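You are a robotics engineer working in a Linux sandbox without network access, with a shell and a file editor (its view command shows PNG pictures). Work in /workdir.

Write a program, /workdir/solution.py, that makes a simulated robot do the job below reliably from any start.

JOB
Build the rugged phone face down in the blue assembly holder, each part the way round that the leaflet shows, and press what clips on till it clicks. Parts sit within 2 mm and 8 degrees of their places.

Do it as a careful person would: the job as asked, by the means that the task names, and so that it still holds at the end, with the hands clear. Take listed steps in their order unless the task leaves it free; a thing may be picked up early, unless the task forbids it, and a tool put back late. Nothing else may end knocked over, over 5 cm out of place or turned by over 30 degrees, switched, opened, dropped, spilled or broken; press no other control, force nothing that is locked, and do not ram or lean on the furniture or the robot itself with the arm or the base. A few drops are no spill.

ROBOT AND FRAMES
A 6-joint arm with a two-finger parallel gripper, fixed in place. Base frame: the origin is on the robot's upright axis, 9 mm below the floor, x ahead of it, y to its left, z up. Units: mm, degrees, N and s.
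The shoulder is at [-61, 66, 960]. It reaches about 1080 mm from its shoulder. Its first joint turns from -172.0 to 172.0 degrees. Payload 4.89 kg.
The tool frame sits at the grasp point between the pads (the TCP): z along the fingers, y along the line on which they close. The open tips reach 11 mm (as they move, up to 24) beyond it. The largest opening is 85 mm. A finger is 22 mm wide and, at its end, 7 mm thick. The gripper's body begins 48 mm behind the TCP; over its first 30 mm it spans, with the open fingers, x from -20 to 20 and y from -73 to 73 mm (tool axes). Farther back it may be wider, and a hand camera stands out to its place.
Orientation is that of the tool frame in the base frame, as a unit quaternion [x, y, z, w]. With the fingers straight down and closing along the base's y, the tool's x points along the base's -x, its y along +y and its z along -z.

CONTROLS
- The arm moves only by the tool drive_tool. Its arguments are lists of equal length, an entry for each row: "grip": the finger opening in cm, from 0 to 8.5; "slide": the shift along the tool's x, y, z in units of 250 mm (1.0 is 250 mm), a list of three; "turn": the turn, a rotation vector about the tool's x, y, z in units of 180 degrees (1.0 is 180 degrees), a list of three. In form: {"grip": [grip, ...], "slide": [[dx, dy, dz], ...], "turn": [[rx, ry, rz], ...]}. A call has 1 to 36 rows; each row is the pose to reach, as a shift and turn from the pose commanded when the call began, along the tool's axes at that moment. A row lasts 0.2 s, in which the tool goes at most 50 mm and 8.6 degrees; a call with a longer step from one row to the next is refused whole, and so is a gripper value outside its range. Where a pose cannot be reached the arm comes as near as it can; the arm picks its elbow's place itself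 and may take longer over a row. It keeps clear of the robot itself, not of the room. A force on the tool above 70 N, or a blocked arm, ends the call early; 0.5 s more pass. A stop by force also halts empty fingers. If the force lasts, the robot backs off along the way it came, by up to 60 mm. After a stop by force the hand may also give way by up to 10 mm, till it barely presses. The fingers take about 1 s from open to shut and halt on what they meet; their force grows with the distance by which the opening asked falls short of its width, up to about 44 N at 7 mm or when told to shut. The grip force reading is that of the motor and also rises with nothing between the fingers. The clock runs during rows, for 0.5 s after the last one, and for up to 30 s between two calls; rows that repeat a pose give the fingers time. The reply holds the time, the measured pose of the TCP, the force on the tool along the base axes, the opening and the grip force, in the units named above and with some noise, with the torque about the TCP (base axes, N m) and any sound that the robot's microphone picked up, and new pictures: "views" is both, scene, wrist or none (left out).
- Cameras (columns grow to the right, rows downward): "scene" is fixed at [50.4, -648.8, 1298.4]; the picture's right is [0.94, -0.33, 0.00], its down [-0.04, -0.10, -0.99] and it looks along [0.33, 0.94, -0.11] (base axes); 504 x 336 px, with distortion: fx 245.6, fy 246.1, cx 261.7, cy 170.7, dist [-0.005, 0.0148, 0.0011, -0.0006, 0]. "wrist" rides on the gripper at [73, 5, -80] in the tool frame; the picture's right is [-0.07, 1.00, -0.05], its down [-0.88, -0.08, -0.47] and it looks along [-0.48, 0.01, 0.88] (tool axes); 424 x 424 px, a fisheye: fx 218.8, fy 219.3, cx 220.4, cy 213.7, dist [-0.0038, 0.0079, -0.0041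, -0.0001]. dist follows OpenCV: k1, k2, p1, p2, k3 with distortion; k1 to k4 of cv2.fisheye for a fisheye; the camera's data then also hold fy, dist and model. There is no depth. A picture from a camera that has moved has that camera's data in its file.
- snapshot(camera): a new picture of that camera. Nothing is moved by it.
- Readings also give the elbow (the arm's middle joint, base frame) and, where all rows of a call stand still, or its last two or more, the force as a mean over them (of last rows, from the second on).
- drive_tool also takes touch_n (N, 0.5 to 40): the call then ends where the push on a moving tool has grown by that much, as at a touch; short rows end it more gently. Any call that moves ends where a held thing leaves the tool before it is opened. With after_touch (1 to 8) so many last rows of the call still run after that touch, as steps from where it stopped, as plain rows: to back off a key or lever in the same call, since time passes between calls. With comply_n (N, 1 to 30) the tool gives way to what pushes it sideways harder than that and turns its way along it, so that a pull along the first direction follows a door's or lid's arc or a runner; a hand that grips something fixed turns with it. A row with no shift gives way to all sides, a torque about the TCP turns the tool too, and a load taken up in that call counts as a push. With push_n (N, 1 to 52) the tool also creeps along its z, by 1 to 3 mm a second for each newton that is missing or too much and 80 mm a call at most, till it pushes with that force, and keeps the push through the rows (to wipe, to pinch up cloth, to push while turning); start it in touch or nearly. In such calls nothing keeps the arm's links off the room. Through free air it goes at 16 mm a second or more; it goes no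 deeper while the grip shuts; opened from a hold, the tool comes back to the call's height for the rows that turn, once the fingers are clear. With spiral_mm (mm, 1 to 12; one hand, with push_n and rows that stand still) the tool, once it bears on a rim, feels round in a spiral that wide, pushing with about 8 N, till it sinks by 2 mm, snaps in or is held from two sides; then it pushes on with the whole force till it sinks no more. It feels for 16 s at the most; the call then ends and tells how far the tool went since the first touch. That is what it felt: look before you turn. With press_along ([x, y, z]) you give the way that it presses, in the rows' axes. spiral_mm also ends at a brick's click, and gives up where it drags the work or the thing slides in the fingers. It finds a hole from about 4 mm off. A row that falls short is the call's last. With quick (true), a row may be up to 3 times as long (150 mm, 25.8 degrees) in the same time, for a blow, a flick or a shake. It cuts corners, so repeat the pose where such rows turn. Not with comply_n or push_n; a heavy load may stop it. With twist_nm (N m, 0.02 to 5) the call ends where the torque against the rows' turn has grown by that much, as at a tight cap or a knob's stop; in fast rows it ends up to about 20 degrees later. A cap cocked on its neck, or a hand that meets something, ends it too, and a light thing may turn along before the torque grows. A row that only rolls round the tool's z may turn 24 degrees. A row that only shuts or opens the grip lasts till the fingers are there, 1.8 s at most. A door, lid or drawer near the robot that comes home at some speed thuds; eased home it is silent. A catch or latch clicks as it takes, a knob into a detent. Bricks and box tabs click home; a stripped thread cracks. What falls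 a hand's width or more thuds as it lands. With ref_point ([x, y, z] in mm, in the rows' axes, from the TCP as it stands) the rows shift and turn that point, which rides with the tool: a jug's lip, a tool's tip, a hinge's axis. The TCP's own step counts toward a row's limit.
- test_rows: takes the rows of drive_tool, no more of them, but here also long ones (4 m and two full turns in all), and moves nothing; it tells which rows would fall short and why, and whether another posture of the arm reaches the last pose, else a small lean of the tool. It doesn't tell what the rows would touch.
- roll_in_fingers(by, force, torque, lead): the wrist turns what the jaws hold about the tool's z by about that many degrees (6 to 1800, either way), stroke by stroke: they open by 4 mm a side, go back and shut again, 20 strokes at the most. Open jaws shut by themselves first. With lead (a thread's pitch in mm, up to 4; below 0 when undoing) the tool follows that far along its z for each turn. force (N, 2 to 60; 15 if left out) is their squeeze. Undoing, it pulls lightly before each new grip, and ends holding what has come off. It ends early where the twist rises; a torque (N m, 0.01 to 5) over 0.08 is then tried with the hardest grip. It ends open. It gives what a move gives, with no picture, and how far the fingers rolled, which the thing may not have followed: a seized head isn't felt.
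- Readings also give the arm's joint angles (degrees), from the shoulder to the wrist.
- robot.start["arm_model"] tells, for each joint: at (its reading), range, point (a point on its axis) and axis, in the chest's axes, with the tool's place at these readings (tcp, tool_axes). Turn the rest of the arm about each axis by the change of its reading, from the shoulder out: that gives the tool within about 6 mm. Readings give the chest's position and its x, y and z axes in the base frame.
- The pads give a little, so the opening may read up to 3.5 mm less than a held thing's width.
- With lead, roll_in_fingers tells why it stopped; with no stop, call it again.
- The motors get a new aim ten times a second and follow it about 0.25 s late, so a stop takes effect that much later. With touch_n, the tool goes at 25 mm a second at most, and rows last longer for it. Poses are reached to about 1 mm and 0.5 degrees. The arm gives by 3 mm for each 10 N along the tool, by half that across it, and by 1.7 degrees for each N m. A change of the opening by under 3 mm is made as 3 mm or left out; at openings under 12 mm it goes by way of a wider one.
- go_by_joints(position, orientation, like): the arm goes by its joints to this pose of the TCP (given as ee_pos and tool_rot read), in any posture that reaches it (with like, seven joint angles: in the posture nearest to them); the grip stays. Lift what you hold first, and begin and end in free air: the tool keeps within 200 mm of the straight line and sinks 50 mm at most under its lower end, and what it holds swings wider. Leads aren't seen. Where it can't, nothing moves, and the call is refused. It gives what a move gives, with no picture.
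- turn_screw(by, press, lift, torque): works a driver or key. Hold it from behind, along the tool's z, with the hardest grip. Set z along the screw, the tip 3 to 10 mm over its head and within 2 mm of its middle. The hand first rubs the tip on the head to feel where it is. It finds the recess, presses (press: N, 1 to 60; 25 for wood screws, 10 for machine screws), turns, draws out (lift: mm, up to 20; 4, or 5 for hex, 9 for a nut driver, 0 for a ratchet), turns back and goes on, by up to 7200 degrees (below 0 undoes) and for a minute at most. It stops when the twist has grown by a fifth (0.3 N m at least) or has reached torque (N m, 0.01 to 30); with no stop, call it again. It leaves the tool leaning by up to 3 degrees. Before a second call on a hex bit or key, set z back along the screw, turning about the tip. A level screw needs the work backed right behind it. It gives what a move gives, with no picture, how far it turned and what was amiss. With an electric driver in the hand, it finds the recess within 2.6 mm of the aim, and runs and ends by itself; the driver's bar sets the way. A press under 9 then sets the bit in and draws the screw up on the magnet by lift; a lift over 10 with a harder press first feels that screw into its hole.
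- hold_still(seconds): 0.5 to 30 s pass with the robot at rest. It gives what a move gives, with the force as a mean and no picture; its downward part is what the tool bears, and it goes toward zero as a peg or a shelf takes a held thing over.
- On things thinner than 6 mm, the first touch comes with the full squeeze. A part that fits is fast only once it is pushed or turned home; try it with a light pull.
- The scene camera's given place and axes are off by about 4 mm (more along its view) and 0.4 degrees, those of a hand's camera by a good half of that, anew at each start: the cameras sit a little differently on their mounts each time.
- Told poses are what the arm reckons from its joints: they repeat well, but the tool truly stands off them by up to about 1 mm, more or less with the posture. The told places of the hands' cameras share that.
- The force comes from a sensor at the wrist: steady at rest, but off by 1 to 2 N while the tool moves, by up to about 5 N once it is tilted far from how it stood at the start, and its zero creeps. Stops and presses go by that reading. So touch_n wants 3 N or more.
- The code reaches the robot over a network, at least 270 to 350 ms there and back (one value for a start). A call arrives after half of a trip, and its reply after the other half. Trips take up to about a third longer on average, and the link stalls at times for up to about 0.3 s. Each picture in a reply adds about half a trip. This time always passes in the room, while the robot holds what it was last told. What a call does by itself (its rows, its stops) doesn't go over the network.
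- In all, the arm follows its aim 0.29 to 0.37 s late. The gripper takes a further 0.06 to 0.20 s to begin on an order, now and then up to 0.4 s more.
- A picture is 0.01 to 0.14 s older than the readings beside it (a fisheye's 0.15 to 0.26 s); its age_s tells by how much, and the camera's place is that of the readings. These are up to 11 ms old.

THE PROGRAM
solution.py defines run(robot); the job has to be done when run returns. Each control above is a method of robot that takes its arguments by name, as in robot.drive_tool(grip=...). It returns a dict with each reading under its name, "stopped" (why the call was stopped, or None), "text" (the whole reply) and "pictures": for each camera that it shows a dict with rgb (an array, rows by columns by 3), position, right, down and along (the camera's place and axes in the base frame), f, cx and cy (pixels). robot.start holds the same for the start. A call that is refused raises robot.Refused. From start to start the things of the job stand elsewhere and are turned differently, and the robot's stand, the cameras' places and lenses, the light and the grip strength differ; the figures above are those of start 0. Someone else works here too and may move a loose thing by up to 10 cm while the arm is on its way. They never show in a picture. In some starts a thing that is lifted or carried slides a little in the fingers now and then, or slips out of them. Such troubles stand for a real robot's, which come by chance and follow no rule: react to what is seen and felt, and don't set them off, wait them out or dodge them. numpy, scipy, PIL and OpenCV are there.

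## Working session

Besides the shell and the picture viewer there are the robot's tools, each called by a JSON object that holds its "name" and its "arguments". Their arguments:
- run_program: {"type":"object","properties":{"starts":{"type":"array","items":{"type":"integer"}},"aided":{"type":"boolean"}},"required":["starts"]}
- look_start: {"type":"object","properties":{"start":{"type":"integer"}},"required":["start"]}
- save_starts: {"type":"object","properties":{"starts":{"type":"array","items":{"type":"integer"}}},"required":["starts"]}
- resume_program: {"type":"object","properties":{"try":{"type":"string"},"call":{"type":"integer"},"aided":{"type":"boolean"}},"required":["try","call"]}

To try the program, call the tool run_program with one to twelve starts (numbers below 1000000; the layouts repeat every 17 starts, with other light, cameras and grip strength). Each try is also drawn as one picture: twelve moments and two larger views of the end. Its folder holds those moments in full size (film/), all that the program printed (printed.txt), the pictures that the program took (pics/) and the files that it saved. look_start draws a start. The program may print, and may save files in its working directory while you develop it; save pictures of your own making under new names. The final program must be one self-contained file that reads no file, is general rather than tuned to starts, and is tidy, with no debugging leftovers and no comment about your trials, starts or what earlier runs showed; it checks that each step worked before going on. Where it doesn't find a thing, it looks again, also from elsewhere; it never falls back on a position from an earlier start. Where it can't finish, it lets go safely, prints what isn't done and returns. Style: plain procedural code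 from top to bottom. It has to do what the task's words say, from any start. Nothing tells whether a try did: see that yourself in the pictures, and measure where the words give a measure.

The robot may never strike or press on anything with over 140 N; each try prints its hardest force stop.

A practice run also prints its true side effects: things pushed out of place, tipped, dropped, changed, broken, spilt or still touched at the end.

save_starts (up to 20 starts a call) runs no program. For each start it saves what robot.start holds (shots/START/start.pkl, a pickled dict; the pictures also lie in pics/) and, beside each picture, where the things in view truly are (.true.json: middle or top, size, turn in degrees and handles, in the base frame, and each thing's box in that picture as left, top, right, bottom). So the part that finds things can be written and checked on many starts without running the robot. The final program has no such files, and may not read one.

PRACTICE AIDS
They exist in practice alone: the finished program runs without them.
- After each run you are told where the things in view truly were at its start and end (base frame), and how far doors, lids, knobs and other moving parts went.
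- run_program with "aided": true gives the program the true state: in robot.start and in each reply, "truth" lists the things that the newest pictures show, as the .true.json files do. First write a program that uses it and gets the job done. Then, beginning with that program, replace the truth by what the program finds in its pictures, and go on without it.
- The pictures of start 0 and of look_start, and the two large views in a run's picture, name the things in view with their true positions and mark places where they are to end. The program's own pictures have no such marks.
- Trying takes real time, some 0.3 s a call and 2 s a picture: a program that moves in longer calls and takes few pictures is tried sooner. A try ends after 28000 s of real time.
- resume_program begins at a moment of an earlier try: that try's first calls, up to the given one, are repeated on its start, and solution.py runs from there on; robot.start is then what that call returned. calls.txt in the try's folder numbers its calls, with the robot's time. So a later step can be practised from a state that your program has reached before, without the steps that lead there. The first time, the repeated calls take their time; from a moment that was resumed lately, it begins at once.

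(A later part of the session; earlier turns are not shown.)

```bash
cd /workdir && cat src/d_job.py
```

```text
# ---------------------------------------------------------------- the holder

STACK = ('holder', 'screen', 'frame', 'logic', 'link', 'shell')


def find_holder():
    """Finds the holder, and by it the kit's scale and the camera's true place and colour cast."""
    for x, y in ((600, 340), (600, 160), (600, 520), (600, -20), (480, 700), (480, 340), (480, -200)):
        bench = pose(ARM['chest'] + (x, y, -210))
        H = spot_holder(look_down(bench[:3, 3] + (0, 0, 340)), shifted(bench, (60, 0, 0)))
        if H is None:
            continue
        views = [look_down(H[:3, 3] + (-20, dy, 230)) for dy in (-40, 20, 80)]
        H = spot_holder(views[1], H)
        if H is None:
            continue
        H, quality = fit(views, SHAPES['holder'], H, SLIDE + SINK + TURN + SCALE, softnesses=(4, 2))
        if quality > 0.6 and 0.8 < KIT['scale'] < 1.2:
            return measure_holder(min(H, H @ pose(yaw=180), key=lambda T: -T[0, 1]))
        KIT['scale'] = 1.0
    return False


def measure_holder(H):
    views = []
    for side, lean, place in ((180, (0, 0), (-70, 0, 55)), (180, (0, 0), (-10, 0, 55)), (270, (0, 0), (-10, 0, 55)),
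                              (270, (0, 25), (-40, 0, 60)), (270, (0, 0), (-75, 35, 55)), (270, (25, 0), (-70, -20, 65)),
                              (270, (-25, 0), (-70, 20, 65)), (360, (0, 0), (-70, 0, 55)), (360, (0, 0), (-10, 0, 55))):
        T = H @ pose(yaw=side) @ pose(place) @ DOWN @ twist([0, 0, 0, *np.radians(lean), 0])
        go(within_reach(T), rest=1)
        views.append(look())
    shape = SHAPES['holder']
    H, _ = fit(views, shape, H, SLIDE + SINK + TURN + SCALE + MOUNT, softnesses=(3,))
    H = max(H, H @ pose(yaw=180), key=lambda T: sum(compare(view, [(shape, T)], 0, 1.5)[2] for view in views))
    plate = H @ fingers_at((0, 0, 0), 0, 0)
    go(raised(plate, 15), grip=0, rest=4)
    H = raised(H, touch(plate))
    go(raised(plate, 30))
    H, quality = fit(views, shape, H, SLIDE + TURN + SCALE + MOUNT)
    blocks = [plan_view(view, H @ pose(sized(b[1], b[2], b[7])), 1, 1, 0.5) for view in views for b in shape if b[0] == 'white']
    white = np.median(np.concatenate([image[seen > 0] for image, seen, _ in blocks]), 0)
    CAMERA['cast'] = white / white.mean()
    KIT['holder'] = H
    return quality > 0.6


def seat(step):
    return KIT.get(step.on, KIT['holder']) @ pose(sized(*step.at))


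def assembly(name):
    """The shape of a part together with what has been built onto it."""
    shape, rim = list(SHAPES[name]), max(block[7] for block in SHAPES[name])
    for step in KIT['built']:
        if step.on == name and step.name not in ('screen', 'frame', 'link'):
            x, y, z = step.at
            shape += [(b[0], b[1] + x, b[2] + y, *b[3:6], min(max(b[6] + z, rim), max(b[6:8]) + z), b[7] + z) for b in assembly(step.name)]
    return shape


def phone(focus=None):
    """What stands in the holder, as the things under the part in focus and the things over it."""
    stack = [name for name in ('holder', 'screen', 'frame') if name in KIT]
    things = [(assembly(name), KIT[name]) for name in stack]
    link = [(SHAPES['link'], KIT['link'])] if 'link' in KIT and 'shell' not in KIT else []
    if focus in stack:
        return things[:stack.index(focus)], link
    return things, link


def on_holder(points):
    return (abs(apply(inv(KIT['holder']), points))[..., :2] < sized(*SHAPES['holder'][0][3:5]) / 2).all(-1)


def standing(points):
    """How high the holder and what is built so far stand at these points; beside them, the bench."""
    z = np.full(len(points), KIT['holder'][2, 3] + sized(SHAPES['holder'][0][6]))
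    for shape, T in sum(phone(), []):
        local = apply(inv(T), points)[:, :2] / KIT['scale']
        for block in shape:
            z[(2 * abs(local - block[1:3]) < block[3:5]).all(1)] = T[2, 3] + sized(block[7])
    return z


def realign(view, name, held=()):
    """Corrects the known pose of a thing in the holder by the view, and with it those of the things on top."""
    under, over = phone(name)
    before = KIT[name]
    T, _ = fit([view], assembly(name), before, SLIDE + TURN, under, [*over, *held], (0,))
    if apart(T, before) < 2.5:
        KIT.update({each: T @ inv(before) @ KIT[each] for each in STACK[STACK.index(name):] if each in KIT})

# ---------------------------------------------------------------- planning a grasp


Grasp = namedtuple('Grasp', 'point side width lean', defaults=[0])  # in the part's axes, as fingers_at takes them


def turns(name, P):
    """The poses in which the part looks and fits as it does in P."""
    return [P @ pose(yaw=yaw) for yaw in range(0, 360, max(30, 360 // SYMMETRY.get(name, 1)))]


def pinches(name):
    """The ways to pinch a part, square on or askew: the side, the width between the fingers, and the skew."""
    return [(side + skew, (width + 8 * abs(np.sin(np.radians(skew)))) / np.cos(np.radians(skew)), abs(skew))
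            for side, width in zip((90, 0, 270, 180), sized(*SHAPES[name][0][3:5] * 2))
            for skew in (range(-21, 22, 7) if name in ('logic', 'battery') else (0,))
            if width < 70 and (name != 'link' or side % 180)]


def leaned(name, P, grasp):
    """The grasp, leaned as far as the arm needs to reach it, with its lowest edge so much deeper; or None."""
    x, y, z = grasp.point
    for lean in sorted(range(-20, 51, 2), key=abs):
        low = max(z - 11 * abs(np.sin(np.radians(lean))), min(z, -3.6 if name in LARGE else 0.4))
        option = grasp._replace(point=(x, y, low), lean=lean)
        if reachable(P @ fingers_at(*option), raised(P @ fingers_at(*option), 36)):
            return option
    return None


def can_seat(step, grasp):
    """Whether the arm can seat the part with this grasp, rather than only bring it nearer."""
    upright = abs(grasp.lean) <= dict(screen=16, frame=16, logic=0, link=0).get(step.name, 8)
    return upright and (grasp.side - step.side) % 180 == 0 and reachable(raised(seat(step) @ fingers_at(*grasp), 30))


def plan_grasp(step, P):
    """The pose of a part on a pedestal, turned to suit the arm, and the grasp for it; or None if it is out of reach."""
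    point = (*sized(*step.hold), sized(step.edge) - step.depth)
    ways = [(step.side, sized(step.width), 0), (step.side + 180, sized(step.width), 2)]
    if step.hold == (0, 0):
        ways += [(side, width, 20 + skew / 2) for side, width, skew in pinches(step.name)]
    plans = []
    for U in turns(step.name, P):
        for side, width, cost in ways:
            grasp = leaned(step.name, U, Grasp(point, side, width))
            if grasp:
                strain = abs(posture(U @ fingers_at(*grasp))[1]) / 100 + max(grasp.lean / 4, -grasp.lean / 3)
                plans.append((strain + (cost if can_seat(step, grasp) else max(cost, 19)), U, grasp))
    return min(plans, key=first)[1:] if plans else None


def clutter(views, name, P, grasp):
    """How much stands where the fingers come down and close: on the holder as built, elsewhere by the edges seen."""
    feet = apply(pose(grasp.point, grasp.side), [(x, side * (grasp.width / 2 + y), 0) for x in range(-13, 14)
                                                 for y in range(-1, 14) for side in BOTH])
    block = sized(*SHAPES[name][0][1:5])
    feet = apply(P, feet[(abs(feet[:, :2] - block[:2]) > block[2:] / 2 + 3).any(1)] * (1, 1, 0) + (0, 0, height(name) / 2))
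    edges = [cv2.remap(view['edges'], np.float32(pixels(view, apply(inv(eye(view)), [feet]))), None, cv2.INTER_LINEAR)[0]
             for view in views]
    return np.where(on_holder(feet), standing(feet) > feet[:, 2], np.mean(edges, 0)).mean()


def plan_rescue(name, P, views, tried):
    """Like plan_grasp for a part that lies anywhere: the grasp with the most room that hasn't been tried yet."""
    views = [dict(view, edges=(edge_directions(blur(view['rgb'], 0.8)) ** 2).sum(-1)) for view in views]
    x, y, w, h, _, _, edge = sized(*SHAPES[name][0][1:])
    low = -3 if name in LARGE and name != 'link' else min(0, edge - 4.5)
    plans = []
    for U in turns(name, P)[:3]:
        for side, width, skew in pinches(name):
            for shift in np.linspace(-1, 1, 5) * max(8, (w + h - width) / 4):
                grasp = leaned(name, U, Grasp(apply(pose((x, y, low), side), (shift, 0, 0)), side, width))
                if grasp:
                    T = U @ fingers_at(*grasp)
                    again = sum(np.exp(-(apart(T, S) / 8) ** 2) * (T[:3, 1] @ S[:3, 1]) ** 8 for S in tried)
                    strain = abs(shift) / 800 + (skew + abs(grasp.lean)) / 300 + abs(posture(T)[1]) / 2e4 + T[2, 1] ** 2
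                    plans.append((clutter(views, name, U, grasp) + 0.2 * again + strain, U, grasp))
    return min(plans, key=first)[1:] if plans else None

# ---------------------------------------------------------------- finding a part on its pedestal


# Stations of the camera, from the holder's middle.
PARTS_BOARD = tuple((-40, y, 210) for y in (220, 280, 340))
MODULE_BOARD = tuple((x, y, 165) for x in (-110, -30, 50) for y in (-130, -205, -280))
WHOLE_BENCH = tuple((x, y, 210) for x in (-100, 10) for y in range(-200, 420, 100))
PEDESTAL = 3.5  # about how far the parts on the boards lie above the holder's plate


def board_of(name):
    return PARTS_BOARD if name in LARGE else MODULE_BOARD


def survey(stations):
    return [dict(look_down(KIT['holder'][:3, 3] + station), station=station) for station in stations]


def blank_out(views, name, P):
    """From now on, the views don't count where they show this thing."""
    for view in views:
        uv = np.clip(pixels(view, apply(inv(eye(view)) @ P, edge_points(SHAPES[name]))), -2e3, 2e3)
        cv2.fillConvexPoly(clear_pixels(view), cv2.convexHull(np.int32(uv.round())), 0)


def rival_likeness(view, name, P):
    """How much the place looks like another small part that is still to be built in."""
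    rivals = {step.name for step in STEPS if step not in KIT['built']} - {name, *LARGE} if extent(name) < SMALL else ()
    return max([0] + [spot(view, rival, [P], 3 if extent(rival) < SMALL else 11)[0][0] for rival in rivals])


def candidates(name, views):
    """Places where the part may lie, the likeliest first: its merit, its pose and the two views that show it best."""
    level, radius = KIT['holder'][2, 3] + sized(PEDESTAL), 165 if name in LARGE else 110
    sightings = [entry for view in views for entry in spot(view, name, [at_height(eye(view), level)], radius, 6)]
    places = []
    for _, P in sorted(sightings, key=first, reverse=True):
        if len(places) < 8 and all(apart(P, Q) > 15 for Q in places):
            places.append(P)
    ranked = []
    for spots in zip(*[spot(view, name, places, 6) for view in views]):
        a, b = np.argsort([-score for score, _ in spots])[:2]
        own, P = spots[a]
        merit = (own + max(0, spots[b][0])) / 2 + 2 * min(0.1, own - rival_likeness(views[a], name, P))
        ranked.append((merit, P, [views[a], views[b]]))
    return sorted(ranked, key=first, reverse=True)


def look_over(T):
    """A picture from nearly straight above what the fingers would hold in the pose T."""
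    back = -T[:3, 0] * (1, 1, 0) / np.hypot(*T[:2, 0])
    poses = [shifted(raised(T, 33), way * back) for way in (45, 30, 15, 0)]
    travel(next((U for U in poses if reachable(U)), poses[-1]), grip=85, rest=2)
    return look()


def level_of(step, P, grasp):
    """The height of the part's underside: as felt before nearby on its board, or else felt on its top now."""
    felt = KIT['levels'].setdefault(board_of(step.name), [])
    for Q in felt[::-1]:
        if step.name not in LARGE or apart(P, Q) < 250 and abs(P - Q)[2, 3] < 2.5:
            return Q[2, 3]
    point = sized(*step.feel[0]) if step.clips and step.feel else (0, 0, height(step.name))
    top = P @ fingers_at(point, grasp.side, 0, grasp.lean)
    go(raised(top, 16), grip=0, rest=5)
    felt.append(raised(P, touch(top, 8, 10)))
    go(raised(ARM['aim'], 16), stride=8)
    return felt[-1][2, 3]


def fit_either_way(views, name, P, free, under=()):
    """Fits the part as it lies in P and, if that makes a difference, end for end; gives the better fit."""
    free += TURN * (SYMMETRY.get(name) != ROUND)
    fits = [fit(views, SHAPES[name], P @ pose(yaw=yaw), free, under) for yaw in (0, 180)[:2 - (name in SYMMETRY)]]
    return max(fits, key=lambda result: result[1])


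def inspect(step, P, far_views=None):
    """Looks closely at a place. If the part lies there on a pedestal, gives its pose and the grasp for it.

    Without views from farther off, the height of P is taken as known.
    """
    name, shape = step.name, SHAPES[step.name]
    free = SLIDE + TURN * (SYMMETRY.get(name) != ROUND)
    plan = plan_grasp(step, P)
    if plan is None:
        return None
    above = look_over(plan[0] @ fingers_at(*plan[1]))
    score, P = spot(above, name, [P], 12)[0]
    if score < max(0.15 if extent(name) < SMALL else 0.43, rival_likeness(above, name, P) - 0.08):
        return None
    P, quality = fit_either_way([above], name, P, SLIDE)
    plan = plan_grasp(step, P)
    if quality < 0.6 or plan is None:
        return None
    P, grasp = plan
    if far_views:
        P, _ = fit(far_views + [above], shape, P, SLIDE + SINK, softnesses=(2, 1))
        if abs(P - plan[0])[2, 3] > (22 if name in LARGE else 5.5):
            return None
        P, _ = fit([above], shape, at_height(P, level_of(step, P, grasp)), free)
    go(raised(P @ fingers_at(*grasp), 14), grip=grasp.width + 25, rest=3)
    beside = look()
    Q, quality = fit([beside], shape, P, SLIDE)
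    if quality < 0.4 or apart(P, Q) > 2.5:
        return None
    return fit([above, beside], shape, P, free, softnesses=(0,))[0], grasp


def find(step):
    """Looks for the part on its board, in the first views of it and then in new ones.

    Gives its pose and the grasp for it; failing that, the likeliest place and None.
    """
    board = board_of(step.name)
    if board not in KIT['surveys']:
        KIT['surveys'][board] = survey(board)
    for anew in (False, True):
        views = survey(np.add(board, (-20, 25, 10))) if anew else KIT['surveys'][board]
        blank_out(views, 'holder', KIT['holder'])
        ranked = candidates(step.name, views)
        for merit, P, pair in ranked[:4]:
            plan = inspect(step, P, pair) if merit > 0.3 else None
            if plan:
                return plan
    return ranked[0][1], None

# ---------------------------------------------------------------- finding a part that has gone astray


def stations_round(name, P):
    x, y = (P - KIT['holder'])[:2, 3]
    return [(min(x + dx, 85), y + dy, 190 if name in LARGE else 140) for dx, dy in ((0, 0), (-50, 0), (0, 55), (50, 0), (0, -35))]


def changes(references):
    """Looks again from where the reference views were taken; gives the middles of the small things that are new."""
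    pairs = list(zip(references, survey([view['station'] for view in references])))
    middle = pose(np.mean([eye(view)[:3, 3] for view in references], 0))
    layers, places = [], []
    for z in range(-8, 26, 3):
        change, count = 0, 0
        for pair in pairs:
            (old, seen, points), (new, seen_now, _) = [plan_view(view, at_height(middle, KIT['holder'][2, 3] + z), 250, 1, 0.8)
                                                       for view in pair]
            seen = cv2.erode(seen * seen_now, np.ones((5, 5)))
            difference = np.sqrt(new) - np.sqrt(old * new[seen > 0].mean() / old[seen > 0].mean())
            change, count = change + seen * np.clip(abs(difference).max(-1) - 0.3, 0, 1), count + seen
        layers.append(blur(change / np.maximum(count, 2), 3))
        places.append(points)
    best = np.max(layers, 0)
    peaks = np.argwhere((best == cv2.dilate(best, np.ones((21, 21)))) & (best > max(0.12, best.max() / 2)))
    peaks = peaks[np.argsort(-best[tuple(peaks.T)])[:3]]
    return [pose(places[np.argmax([layer[i, j] for layer in layers])][i, j]) for i, j in peaks]


def size_up(face, middle, radius, views):
    """How sure it is that a part lies on this face near the place, at whatever height and slant, and its pose."""
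    shape, under = SHAPES[face], sum(phone(), [])
    P = pose(middle[:3, 3] - (0, 0, height(face) / 2))
    starts = [spot(views[0], face, [P], radius)[0][1]]
    if face not in LARGE:
        starts += [P @ pose(yaw=yaw) for yaw in range(0, 360 // SYMMETRY.get(face, 1), 45)]
    fits = [fit(views[:1], shape, Q, SLIDE + TURN * (SYMMETRY.get(face) != ROUND), under, softnesses=(2, 1)) for Q in starts]
    P, _ = fit(views, shape, max(fits, key=lambda result: result[1])[0], SLIDE + SINK, under, softnesses=(3, 1.5))
    P, quality = fit_either_way(views, face, P, SLIDE + SINK, under)
    aslant = fit_either_way(views, face, P, SLIDE + SINK + TILT, under)
    if face in LARGE or aslant[1] > quality + 0.04:
        P, quality = aslant
    own = np.median([spot(view, face, [P], 2.5)[0][0] for view in views])
    possible = -3 < P[2, 3] - standing(P[None, :3, 3])[0] < 35 and P[2, 2] > 0.55 and apart(P, middle) < 1.5 * radius
    return possible * (quality + max(0, own)) / 2, P


def whereabouts(name, last, references):
    """Where a part that has gone astray may have its middle, as a place, a radius and what speaks for it."""
    yield raised(last, height(name) / 2), 18, 0
    if name in LARGE:
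        for stations in (stations_round(name, ARM.get('released', last)), WHOLE_BENCH):
            yield from ((P, 18, 0) for _, P, _ in candidates(name, survey(stations))[:3])
    else:
        for views in filter(None, (references, KIT['surveys'][MODULE_BOARD])):
            yield from ((P, 4 + extent(name) / 2, 0.3) for P in changes(views))


def track_down(name, last, references):
    """Searches until it is sure of the part, or else takes the best: the face it lies on, its pose and views of it."""
    best = (0.4, None)
    for middle, radius, bonus in whereabouts(name, last, references):
        views = survey(stations_round(name, middle))
        for face in FACES[name]:
            certainty, P = size_up(face, middle, radius, views)
            best = max(best, (certainty + bonus, (face, P, views)), key=first)
        if best[0] > 0.68:
            break
    return best[1]

# ---------------------------------------------------------------- moving a part


def holding(grasp):
    return abs(ARM['gap'] - grasp.width) < min(4, 1 + 0.12 * grasp.width)


def let_go(grasp):
    ARM['released'] = ARM['at']
    go(grip=max(grasp.width + 4, ARM['gap'] + 4, 12.3), rest=3)
    go(raised(ARM['aim'], 15), stride=5)


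def pick(name, P, grasp):
    """Takes hold of the part. Gives its pose in the tool's axes, or None."""
    G = fingers_at(*grasp)
    if apart(ARM['aim'], P @ G) > 10:
        travel(at_height(P @ G, max(KIT['holder'][2, 3] + 55, (P @ G)[2, 3] + 15)), grip=grasp.width + 7, rest=3)
    if go(raised(P @ G, 10), grip=grasp.width + 7, rest=2, touch_n=4) and go(P @ G, stride=2, touch_n=4):
        settle(P @ G, (0.8, 0.8, 0.25))
    off = (inv(P) @ ARM['at'] - G)[:3, 3]
    off -= G[:3, 1] * (G[:3, 1] @ off)  # the fingers centre the part between them
    if grasp.point[2] + off[2] < max(sized(SHAPES[name][0][7]) - 1.2, 1.5):
        go(grip=grasp.width - 6, rest=3)
        if holding(grasp) and go(raised(ARM['aim'], 12), stride=6):
            return inv(shifted(G, off))
        go(grip=max(grasp.width + 7, 12.3), rest=3)
    go(raised(ARM['aim'], 30), stride=8)
    return None


def carry(step, grasp, T):
    clearance = max(19, (seat(step) - KIT['holder'])[2, 3] + (25 if step.name == 'link' else 13))
    return holding(grasp) and travel(T, clearance, stride=20, rest=2) and holding(grasp)


def put_aside(step, grasp, held):
    """Lays the part on the spare pedestal, turned so that the arm can take it well from there. Gives its pose."""
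    def cost(P):
        T, plan = P @ inv(held), plan_grasp(step, P)
        return (not reachable(T, raised(T, 30)), not (plan and can_seat(step, plan[1])),
                abs((yaw_of(inv(KIT['spare']) @ P) + 90) % 180 - 90) + abs(posture(T)[1] - posture(ARM['aim'])[1]) / 6)

    ways = [KIT['spare'] @ pose(yaw=yaw) for yaw in range(-18, 19, 6)] if step.name in LARGE else [tipping_place()]
    P = min((U @ pose(yaw=yaw) for U in ways for yaw in (0, 180)), key=cost)
    if carry(step, grasp, raised(P @ inv(held), 10)):
        go(raised(P @ inv(held), -2), stride=1, touch_n=3)
    let_go(grasp)
    return P


def tipping_place():
    """The spare pedestal, with its y the way in which the arm can point with its fingers nearly level."""
    return pose(KIT['spare'][:3, 3], np.degrees(np.arctan2(KIT['holder'][1, 3], KIT['holder'][0, 3])) - 5)


def tip_over(face, P):
    """Rolls a part a quarter turn along its y: takes it with the fingers nearly level, sets it down with them upright."""
    width, length = sized(*SHAPES[face][0][3:5])
    grasp = Grasp((0, 7.5 - length / 2, 0), 90, width, 62)
    T = tipping_place() @ fingers_at((0, 7, 0), 90, width, -np.clip(2.7 * (length - 5.5), 0, 22))
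    if pick(face, P, grasp) is not None and go(raised(ARM['aim'], 12), raised(T, 22), raised(T, 12)):
        go(T, stride=1, touch_n=3)
        let_go(grasp)
    go(raised(T, 30))


def rub(radius):
    """Slides what is under the fingers round a small circle, pressing lightly, so that it finds its recess."""
    A = ARM['aim']
    circle = [shifted(A, (radius * np.cos(a), radius * np.sin(a), 0)) for a in np.arange(18) * np.pi / 8]
    drive([A] * 2 + circle + [A] * 3, push_n=4)


def place(step, grasp, held):
    """Brings the part over its seat, aims by a last look, and sets it in. Tells whether it got there."""
    name, fills_holder = step.name, step.width > 52
    hover = 8.5 if fills_holder or name == 'link' else 6.5
    if not carry(step, grasp, raised(seat(step) @ inv(held), 13 if step.on == 'shell' else hover)):
        let_go(grasp)
        return False
    view = look()
    U = hand(view) @ held
    if fills_holder:
        U, _ = fit([view], SHAPES[name], U, SLIDE + TURN, sum(phone(), []))
    for base in ('holder',) + (() if fills_holder else ('frame', 'logic') if step.on == 'logic' else (step.on,)):
        realign(view, base, [(SHAPES[name], U)])
    S = seat(step)
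    T = pose(S[:3, 3], yaw_of(S) - yaw_of(U)) @ shifted(hand(view), -U[:3, 3])
    ARM['clicked'] = False
    settle(raised(T, hover - 1), (0.18, 0.18, 1))
    if name in DROPS:
        go(raised(ARM['aim'], DROPS[name] - (ARM['at'] - T)[2, 3]), stride=0.8)
    else:
        go(raised(ARM['aim'], -hover - 4), stride=0.8, touch_n=3)
        for radius in (0.8, 1.4):
            if holding(grasp) and not step.clips and step.edge > 4 and (ARM['at'] - T)[2, 3] > 1.2:
                rub(radius)
        go(rest=5, push_n=1.5)
    let_go(grasp)
    return True

# ---------------------------------------------------------------- pressing and checking


def tops(step, side):
    """Poses of the shut fingers on the seated part."""
    points = [sized(*point) for point in step.feel] or [(*sized(*step.hold), height(step.name))]
    leans = [PRESS_LEANS.get(step.name, 0) * np.cos(np.radians(side - step.side)), 0]
    return [seat(step) @ fingers_at(point, side, 0, lean) for point, lean in zip(points, leans)]


def lies_flat(T):
    """Feels whether the part lies down in its recess, and helps it in if it rides on the rim."""
    go(raised(T, 10), grip=0, rest=4)
    proud = touch(T)
    for radius in (1.2, 2.2):
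        if 0.9 < proud < 3:
            rub(radius)
            proud = (ARM['at'] - T)[2, 3]
    go(raised(ARM['aim'], 12), stride=6)
    return -1.5 < proud < 0.9


def clicks_home(T):
    """Presses the part, harder by degrees, until it clicks; but not while it stands too high to be on its clips."""
    go(raised(T, 12), grip=0, rest=4)
    proud = touch(T, 6)
    for radius in (0, 1.2, 2.2):
        if radius and -1.5 < proud < 4:
            rub(radius)
            proud = (ARM['at'] - T)[2, 3]
        for force in (8, 13, 19, 26, 34, 43, 52):
            if -1.5 < proud < 1.9 and not ARM['clicked'] and not go(rest=10, push_n=force):
                break
        go(rest=8, push_n=3)
        proud = (ARM['at'] - T)[2, 3]
        if ARM['clicked']:
            break
    go(raised(ARM['aim'], 15), stride=5)
    return ARM['clicked']


def seated(step, side):
    top, *others = tops(step, side)
    return (clicks_home if step.clips else lies_flat)(top) and all(map(lies_flat, others))

# ---------------------------------------------------------------- the job


def retrieve(step, last, references):
    """Brings a part that has gone astray onto the spare pedestal, right way up. Gives its pose and the grasp, or None."""
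    tried = []
    for _ in range(10):
        sighting = track_down(step.name, last, references)
        if sighting is None:
            break
        face, last, views = sighting
        spare = KIT.setdefault('spare', pose(last[:3, 3], yaw_of(last)))
        if apart(last, spare) < 16 and abs(last - spare)[2, 3] < 3:
            P = at_height(pose(last[:3, 3], yaw_of(last)), spare[2, 3])
            askew, P = min(((abs(yaw_of(inv(tipping_place()) @ U)), U) for U in turns(face, P)), key=first)
            plan = inspect(step, P) if face == step.name else None
            if plan:
                return plan
            if face != step.name and askew < 20:
                tip_over(face, P)
                continue
        plan = plan_rescue(face, last, views, tried)
        if plan is None:
            break
        held = pick(face, *plan)
        tried.append(plan[0] @ fingers_at(*plan[1]))
        if held is not None:
            last = put_aside(step, plan[1], held)
    return None


def install(step, P, grasp):
    """Builds in the part that lies in the pose P. If it is lost or misses its seat, retrieves it and starts over."""
    references = []
    if grasp:
        if step.name in ('screen', 'frame'):
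            KIT['spare'] = P
        if step.name not in LARGE:
            references = survey(np.linspace((0, 40, 160), (*(P - KIT['holder'])[:2, 3], 160), 4))
        blank_out(references + KIT['surveys'][board_of(step.name)], step.name, P)
    plan = grasp and (P, grasp)
    for _ in range(6):
        plan = plan or retrieve(step, P, references)
        if plan is None:
            break
        (P, grasp), plan = plan, None
        held = pick(step.name, P, grasp)
        if held is not None and not can_seat(step, grasp):
            P = put_aside(step, grasp, held)
            plan = inspect(step, P)
        elif held is not None and place(step, grasp, held):
            if seated(step, grasp.side):
                return True
            P = seat(step)
    return False


def record(step):
    KIT[step.name] = seat(step)
    KIT['built'].append(step)


def build():
    if not find_holder():
        return
    find(next(step for step in STEPS if step.name == 'guard'))  # feels its board's level; a touch might tip a smaller part
    for step in STEPS:
        if step.name == 'shell':
            loose = [other for other in KIT['built'] if not other.clips and not other.feel and other.name not in LARGE]
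            if not all(seated(other, other.side) or install(other, seat(other), None) for other in loose):
                return
        if not install(step, *find(step)):
            return
        record(step)


def run(robot):
    begin(robot)
    build()
    go(raised(ARM['aim'], 80))
    left = [step.name for step in STEPS if step not in KIT['built']]
    print('Not built in: ' + ', '.join(left) if left else 'The phone is built.')
```

```bash
cd /workdir && cat src/b_vision.py
```

```text
# ---------------------------------------------------------------- state

CAMERA = dict(fix=np.eye(4), mounts=[])  # the wrist camera's told place on the hand, and its correction
ARM = {}                                 # the robot, its last readings and the pose last commanded
KIT = dict(scale=1.0, built=[], levels={}, surveys={})  # its size against SHAPES, and what is known of its parts

# ---------------------------------------------------------------- geometry


def pose(p=(0, 0, 0), yaw=0.0, R=None):
    T = np.eye(4)
    T[:3, 3] = p
    T[:3, :3] = Rot.from_euler('z', yaw, degrees=True).as_matrix() if R is None else R
    return T


def twist(d):
    return pose(d[:3], R=Rot.from_rotvec(d[3:6]).as_matrix())


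def inv(T):
    return np.linalg.inv(T)


def apply(T, points):
    return np.asarray(points, float) @ T[:3, :3].T + T[:3, 3]


def shifted(T, d):
    return pose(d) @ T


def raised(T, h):
    return shifted(T, (0, 0, h))


def at_height(T, z):
    return raised(T, z - T[2, 3])


def yaw_of(T):
    return np.degrees(np.arctan2(T[1, 0] - T[0, 1], T[0, 0] + T[1, 1]))


def apart(A, B):
    return np.linalg.norm((A - B)[:2, 3])


def first(entry):
    return entry[0]


def sized(*lengths):
    return KIT['scale'] * np.array(lengths, float).squeeze()


def height(name):
    return sized(max(block[7] for block in SHAPES[name]))


def tip_reach(gap):
    """How far the fingertips reach beyond the TCP at this opening."""
    return np.interp(gap, (0, 10, 20, 30, 40, 50, 60, 70, 78, 85),
                     (24.1, 24.4, 24.35, 23.8, 22.8, 21.2, 19.1, 16.4, 13.7, 11.0))

# ---------------------------------------------------------------- the wrist camera


def make_view(picture, gap):
    axes = np.stack([picture['right'], picture['down'], picture['along']], 1)
    return dict(told=pose(picture['position'], R=Rot.from_matrix(axes).as_matrix()), gap=gap,
                rgb=picture['rgb'].astype(np.float32) / np.float32(CAMERA.get('cast', 1)), k=picture['dist'],
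                f=np.array([picture['f'], picture['fy']]), c=np.array([picture['cx'], picture['cy']]))


def eye(view):
    return view['told'] @ CAMERA['fix']


def hand(view):
    return view['told'] @ inv(CAMERA['mount'])


def bend(view, angle):
    return np.polyval([*view['k'][::-1], 1], angle * angle)


def pixels(view, points):
    """Where points given in the camera's axes lie in the picture."""
    r = np.hypot(points[..., 0], points[..., 1]) + 1e-9
    angle = np.arctan2(r, points[..., 2])
    return view['c'] + view['f'] * points[..., :2] * (angle * bend(view, angle) / r)[..., None]


def rays(view, uv):
    q = (uv - view['c']) / view['f']
    angle = r = np.linalg.norm(q, axis=-1) + 1e-9
    for _ in range(4):
        angle = r / bend(view, angle)
    return np.concatenate([q * (np.sin(angle) / r)[..., None], np.cos(angle)[..., None]], -1)


def clear_pixels(view):
    """The pixels that show neither the gripper nor the lens's rim."""
    if 'clear' not in view:
        n = len(view['rgb'])
        view['clear'] = cv2.circle(np.zeros((n, n), np.uint8), (n // 2, n // 2), int(0.51 * n), 1, -1)
        to_eye = inv(CAMERA['mount'] @ CAMERA['fix'])
        g, tip = view['gap'] / 2, tip_reach(view['gap'])
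        links = ((12, [(g - 0.4, tip + 0.8), (g + 9, tip + 0.8), (g + 9, tip - 38), (g - 0.4, tip - 38)]),
                 (15, [(g + 1, tip - 33), (g + 26, tip - 33), (g + 26, tip - 60), (g + 1, tip - 60)]),
                 (20, [(g - 1, tip - 45), (g + 34, tip - 45), (g + 56, -70), (g / 3, -70)]),
                 (22, [(0, -54), (80, -54), (80, -85), (0, -85)]))
        for side in BOTH:
            for x, profile in links:
                corners = [(a, side * y, z) for a in (-x, x) for p, q in zip(profile, profile[1:] + profile[:1])
                           for y, z in np.linspace(p, q, 4)]
                uv = np.round(16 * pixels(view, apply(to_eye, corners))).astype(np.int32)
                cv2.fillConvexPoly(view['clear'], cv2.convexHull(uv), 0, shift=4)
    return view['clear']

# ---------------------------------------------------------------- drawing shapes


def blur(image, sigma):
    return cv2.GaussianBlur(image, (0, 0), sigma).reshape(image.shape)


@lru_cache(maxsize=None)
def outline(x, y, w, h, r, slant=0.0):
    r = max(0.01, min(r, w / 2, h / 2))
    corners = []
    for k, (sx, sy) in enumerate(((1, 1), (-1, 1), (-1, -1), (1, -1))):
        a = (k + np.linspace(0, 1, 7 if r > 1.2 else 3)) * np.pi / 2
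        corners += list(np.stack([sx * (w / 2 - r) + r * np.cos(a), sy * (h / 2 - r) + r * np.sin(a)], 1))
    xy = np.concatenate([np.linspace(a, b, int(np.ceil(np.linalg.norm(b - a) / 6 - 1e-6)), endpoint=False)
                         for a, b in zip(corners, corners[1:] + corners[:1])])
    xy[:, 0] += slant * xy[:, 1]
    return xy + (x, y)


def lifted(xy, z):
    return np.column_stack([xy, np.full(len(xy), z)])


def edge_points(shape):
    return KIT['scale'] * np.concatenate([lifted(outline(*b[1:6], *b[8:]), z) for b in shape for z in b[6:8]])


def paint(canvas, project, shape, camera, faces, owner):
    """Fills each face of the shape with its number in faces, as seen from the point camera."""
    def corners(xy, z):
        return np.round(16 * np.clip(project(KIT['scale'] * lifted(xy, z)), -2e4, 2e4)).astype(np.int32)

    def fill(polygons, colour, face):
        if len(polygons):
            cv2.fillPoly(canvas, polygons, faces.setdefault((owner, colour, face), len(faces)), shift=4)

    camera = np.divide(camera, KIT['scale'])
    for colour, x, y, w, h, r, z0, z1, *slant in shape:
        xy = outline(x, y, w, h, r, *slant)
        if z1 < z0:
            r = min(r, w / 2, h / 2)
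            floor = xy + (camera[:2] - xy) * (z0 - z1) / (camera[2] - z1) - (x, y)
            core = np.clip(floor, (r - w / 2, r - h / 2), (w / 2 - r, h / 2 - r))
            floor = core + (floor - core) * np.minimum(1, r / (np.linalg.norm(floor - core, axis=1)[:, None] + 1e-9))
            fill([corners(xy, z0)], colour, 'pocket')
            fill([corners(floor + (x, y), z0)], colour, 'top')
            continue
        top = corners(xy, z1)
        if z1 > z0:
            foot, edge = corners(xy, z0), np.roll(xy, -1, 0) - xy
            facing = edge[:, 1] * (camera[0] - xy[:, 0]) > edge[:, 0] * (camera[1] - xy[:, 1])
            crosswise = abs(edge[:, 0]) > abs(edge[:, 1])
            walls = np.stack([top, np.roll(top, -1, 0), np.roll(foot, -1, 0), foot], 1)
            fill(walls[facing & crosswise], colour, 'end')
            fill(walls[facing & ~crosswise], colour, 'side')
        fill([top], colour, 'top')


def draw(things, size, softness):
    """The share of each pixel that each face covers, the faces, and their usual colours."""
    w, h = size
    fine = 8 if w * h < 9000 else 4
    canvas = np.zeros((h * fine, w * fine), np.uint8)
    faces = {(None, 'back', 'top'): 0}
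    for owner, (shape, project, camera) in enumerate(things):
        paint(canvas, lambda points: (project(points) + 0.5) * fine - 0.5, shape, camera, faces, owner)
    cell = (np.arange(h * fine) // fine * w)[:, None] + np.arange(w * fine) // fine
    shares = np.bincount((cell * len(faces) + canvas).ravel(), minlength=w * h * len(faces)) / fine ** 2
    usual = np.float32([np.multiply(COLOURS[colour], SHADES[face]) for _, colour, face in faces])
    return blur(np.float32(shares).reshape(h, w, -1), softness), list(faces), usual

# ---------------------------------------------------------------- finding a shape in a picture

HUES = np.float32([[0.58, 0.71, 0.41], [0.58, -0.71, 0.41], [0.58, 0, -0.82]])  # to brightness, redness, yellowness
GRAIN = np.float32([40, 5, 5])  # the variance in each of these that means nothing
UNSEEN = -1.0
DIMMEST = 0.4  # the share of the light that is left in the deepest shadow
SMALL = 16  # how far a small part reaches from its middle, at most


def plan_view(view, around, n, cell, softness):
    """The level of the pose around as a map of n cells each way: its colours, what is in sight, and its points."""
    x, y = np.meshgrid(*[np.arange(-n, n + 1) * cell] * 2)
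    points = np.dstack([x, y, 0 * x]) + around[:3, 3]
    uv = np.float32(pixels(view, apply(inv(eye(view)), points)))
    seen = np.float32(cv2.remap(clear_pixels(view), uv, None, cv2.INTER_NEAREST))
    return cv2.remap(blur(view['rgb'], softness), uv, None, cv2.INTER_LINEAR) * seen[..., None], seen, points


def spot_holder(view, around):
    """The pose of a blue rectangle of about the holder's size at the level of the pose around, or None."""
    image, _, points = plan_view(view, around, 150, 2, 1)
    for blueness in (1.6, 1.3, 2.0):
        blue = np.uint8(image[..., 2] > blueness * image[..., 0] + 5)
        for patch in cv2.findContours(blue, cv2.RETR_EXTERNAL, cv2.CHAIN_APPROX_NONE)[0]:
            (u, v), (w, h), angle = cv2.minAreaRect(patch)
            share = 2 * np.sort((w, h)) / SHAPES['holder'][0][3:5]
            if 0.7 < share.min() and share.max() < 1.3 and cv2.contourArea(patch) > 0.7 * w * h:
                return pose(points[0, 0] + (2 * u, 2 * v, 0), angle + 90 * (w > h))
    return None


@lru_cache(maxsize=None)
def extent(name):
    return max(np.linalg.norm(outline(*b[1:6]), axis=1).max() for b in SHAPES[name])


def edge_directions(image):
    """The direction of the edge at each pixel, as a vector at twice its angle; sharp edges all count alike."""
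    slope = cv2.Sobel(image, -1, 1, 0, scale=1 / 8) + 1j * cv2.Sobel(image, -1, 0, 1, scale=1 / 8)
    field = (slope * slope).sum(-1)
    field /= abs(field) + 2 * GRAIN[0]
    return np.dstack([field.real, field.imag])


def likeness(image, edges, seen, name, yaw, cell, softness):
    """How well the part, seen from above, would explain the map at each place (1 at best).

    Small parts are judged by brightness and hue; large ones, which mirror the lamps, by edges and hue.
    """
    half, turn = int(extent(name) / cell) + 6, pose(yaw=yaw)
    things = [(SHAPES[name], lambda p: apply(turn, p)[:, :2] / cell + half, (0, 0, 1e5))]
    shares, _, usual = draw(things, (2 * half + 1,) * 2, softness)
    region = cv2.dilate(np.float32(shares.max(-1) < 0.8), cv2.getStructuringElement(cv2.MORPH_ELLIPSE, (9, 9)))
    area, norm = region.sum(), np.linalg.norm(shares[..., 0] * region)
    back, front = shares[..., 0] * region / norm, shares[..., 1:] @ usual[1:] @ HUES * region[..., None]

    def total(a, kernel):
        return cv2.matchTemplate(np.float32(a), np.float32(kernel), cv2.TM_CCORR)

    def unexplained(channels):
        """The share of the pattern that is left with the best background and the best strength of the part."""
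        match, weight, misfit, spread, least = 0, 1, 0, 0, 0.6
        for c in channels:
            shown, shared = image[..., c], (front[..., c] * back).sum()
            power, ground = total(shown * shown, region) + area * GRAIN[c], total(shown, back)
            match += total(shown, front[..., c] - back * shared)
            weight += ((front[..., c] - back * shared) ** 2).sum()
            misfit += power - ground ** 2
            spread += power - total(shown, region) ** 2 / area
            if c == 0:
                least *= np.maximum(DIMMEST, (ground - shared) / norm / (COLOURS['back'] @ HUES)[0])
        gain = np.clip(match / weight, least, 1.8)
        return (misfit - gain * (2 * match - gain * weight)) / spread

    if extent(name) < SMALL:
        left, needed = unexplained([0]) * unexplained([1, 2]), 0.98
    else:
        drawn = edge_directions(shares @ usual)
        match = sum(total(edges[..., c], drawn[..., c]) for c in (0, 1))
        strength = np.sqrt((total((edges * edges).sum(-1), region) + 0.02 * area) * (drawn * drawn).sum())
        left, needed = (1 - match / strength) * np.maximum(0.9, unexplained([1, 2])), 0.75
    return np.pad(np.where(total(seen, region) > needed * area, np.maximum(1 - left, -0.9), UNSEEN), half)


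def spot(view, name, places, radius, count=1):
    """For each place, the likeliest poses of the part lying level within the radius, as (likeness, pose)."""
    grain = (eye(view)[2, 3] - places[0][2, 3]) / view['f'][0]
    cell, top, symmetry = max(grain, min(2.5, extent(name) / 20)), height(name), SYMMETRY.get(name, 1)
    yaws = np.linspace(0, 360 / symmetry, int(np.ceil(2.6 * extent(name) / cell / symmetry)), endpoint=False)
    rim = int(extent(name) / cell) + 6
    maps = [plan_view(view, raised(P, top), int(radius / cell) + rim, cell, 0.8 * cell / grain) for P in places]
    image, seen, _ = map(np.concatenate, zip(*maps))
    edges = edge_directions(image) * cv2.erode(seen, np.ones((3, 3)))[..., None]
    image, softness = image @ HUES, np.hypot(0.8, 0.7 * grain / cell)
    scores = np.array([likeness(image, edges, seen, name, yaw, cell, softness) for yaw in yaws])
    found = []
    for (_, _, points), score in zip(maps, np.split(scores, len(maps), 1)):
        score, points = score[:, rim:-rim, rim:-rim], points[rim:-rim, rim:-rim] - (0, 0, top)
        best = score.max(0)
        peaks = np.argwhere(best == cv2.dilate(best, np.ones((rim, rim))))
        peaks = peaks[np.argsort(-best[tuple(peaks.T)])[:count]]
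        found += [(best[i, j], pose(points[i, j], yaws[score[:, i, j].argmax()])) for i, j in peaks]
    return found

# ---------------------------------------------------------------- fitting a shape to pictures

SLIDE, SINK, TILT, TURN, SCALE, MOUNT = (0, 1), (2,), (3, 4), (5,), (6,), (7, 8, 9, 10, 11, 12)


def window(view, shape, T):
    """The corner of a box round the thing in the picture, and which of the box's pixels count."""
    uv = pixels(view, apply(inv(eye(view)) @ T, edge_points(shape)))
    low, high = np.clip([np.floor(uv.min(0)) - 7, np.ceil(uv.max(0)) + 8], 0, len(view['rgb'])).astype(int)
    if (high - low).min() < 8:
        return low, np.zeros((1, 1))
    mask = np.zeros((high - low)[::-1], np.uint8)
    cv2.fillConvexPoly(mask, cv2.convexHull(np.round(uv - low).astype(np.int32)), 1)
    mask = cv2.dilate(mask, cv2.getStructuringElement(cv2.MORPH_ELLIPSE, (9, 9)))
    return low, np.float32(mask * clear_pixels(view)[low[1]:high[1], low[0]:high[0]])


def detail(image, mask):
    """The edges within the mask, without the slow changes that light and shadow bring."""
    m = mask[..., None]
    return (blur(image * m, 0.6) / (blur(m, 0.6) + 1e-6) - blur(image * m, 3.0) / (blur(m, 3.0) + 1e-6))[mask > 0]


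def tint(shares, usual, image, mask):
    """Colours the drawn faces like the image: gives the colours and each pixel's contrast, misfit and weight."""
    on = mask > 0
    drawn, shown = detail(shares, mask), detail(image, mask)
    usual = usual * image[on].mean(0) / (shares[on] @ usual).mean(0)
    weight, contrast = np.ones((2, len(shown), 1), np.float32)
    sums = np.zeros(mask.shape + (2,), np.float32)
    for _ in range(3):
        A = drawn * contrast
        colours = usual + np.linalg.solve((A * weight).T @ A + 0.05 * np.eye(len(usual)), (A * weight).T @ (shown - A @ usual))
        model = drawn @ colours
        sums[on] = np.stack([(model * shown).sum(1), (model * model).sum(1)], 1)
        local = blur(sums, 7)[on] + 0.15 * sums[on][:, 1].mean() + 1e-6
        contrast = np.clip(local[:, :1] / local[:, 1:], 0.4, 1.8)
        misfit = shown - contrast * model
        error = (misfit * misfit).sum(1, keepdims=True)
        noise = 6 * np.median(error) + 0.15 * (shown * shown).sum(1).mean() + 1e-6
        weight = 1 / (1 + error / noise)
    return np.float32(colours), contrast, misfit, weight / noise, 1 - error.sum() / ((shown * shown).sum() + 1e-6)


def compare(view, things, which, softness):
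    """Normal equations for one thing's shift, turn and scale and the camera's shift and turn; and the fit's quality."""
    shape, T = things[which]
    low, mask = window(view, shape, T)
    if mask.sum() < 40:
        return np.zeros((13, 13)), np.zeros(13), 0.0
    (h, w), on, to_eye = mask.shape, mask > 0, inv(eye(view))
    image = (blur(view['rgb'], softness) if softness else view['rgb'])[low[1]:low[1] + h, low[0]:low[0] + w]
    shares, faces, usual = draw([(s, lambda p, C=to_eye @ U: pixels(view, apply(C, p)) - low, inv(to_eye @ U)[:3, 3])
                                 for s, U in things], (w, h), np.hypot(softness, 0.7))
    colours, contrast, misfit, weight, quality = tint(shares, usual, image, mask)
    own = shares[on] @ np.float32([owner == which for owner, _, _ in faces]) > 0.01
    to_thing = inv(to_eye @ T)
    sight = rays(view, np.stack(np.meshgrid(np.arange(w), np.arange(h)), -1) + low)
    drop = sized(max(block[7] for block in shape)) - 1 - to_thing[2, 3]
    points = sight * np.clip(drop / np.minimum(sight @ to_thing[2, :3], -1e-3), 20, 900)[..., None]
    uv = pixels(view, points)
    flow = np.stack([(pixels(view, points + 0.01 * e) - uv) / 0.01 for e in np.eye(3)], -1)
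    down, right = np.gradient(shares @ colours, axis=(0, 1))
    change = -(right[..., None] * flow[..., None, 0, :] + down[..., None] * flow[..., None, 1, :])
    change = detail(np.float32(change).reshape(h, w, 9), mask).reshape(-1, 3, 3) * contrast[..., None]
    P = points[on][:, None]
    Q, moved = apply(to_thing, P), change @ to_thing[:3, :3].T
    J = np.concatenate([moved, np.cross(Q, moved), (moved * Q).sum(-1, keepdims=True), -change, -np.cross(P, change)], -1)
    weighted = (J * (weight * own[:, None])[..., None]).reshape(-1, 13).T
    return weighted @ J.reshape(-1, 13), weighted @ misfit.ravel(), quality


def fit(views, shape, T, free, under=(), over=(), softnesses=(1.5, 0)):
    """Moves the shape, between the things under and over it, until it matches the views."""
    free = list(free)
    for softness in softnesses:
        for _ in range(12):
            things = [*under, (shape, T), *over]
            H, g, quality = map(sum, zip(*[compare(view, things, len(under), softness) for view in views]))
            step = np.zeros(13)
            step[free] = np.linalg.solve(H[np.ix_(free, free)] + 1e-3 * np.eye(len(free)), g[free])
            size = abs(step * (1, 1, 1, 20, 20, 20, 50, 1, 1, 1, 100, 100, 100)).max()
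            step /= max(1, size / 5)
            T = T @ twist(step[:6])
            KIT['scale'] *= 1 + step[6]
            CAMERA['fix'] = CAMERA['fix'] @ twist(step[7:])
            if size < 0.02 + 0.04 * softness:
                break
    return T, quality / len(views)
```

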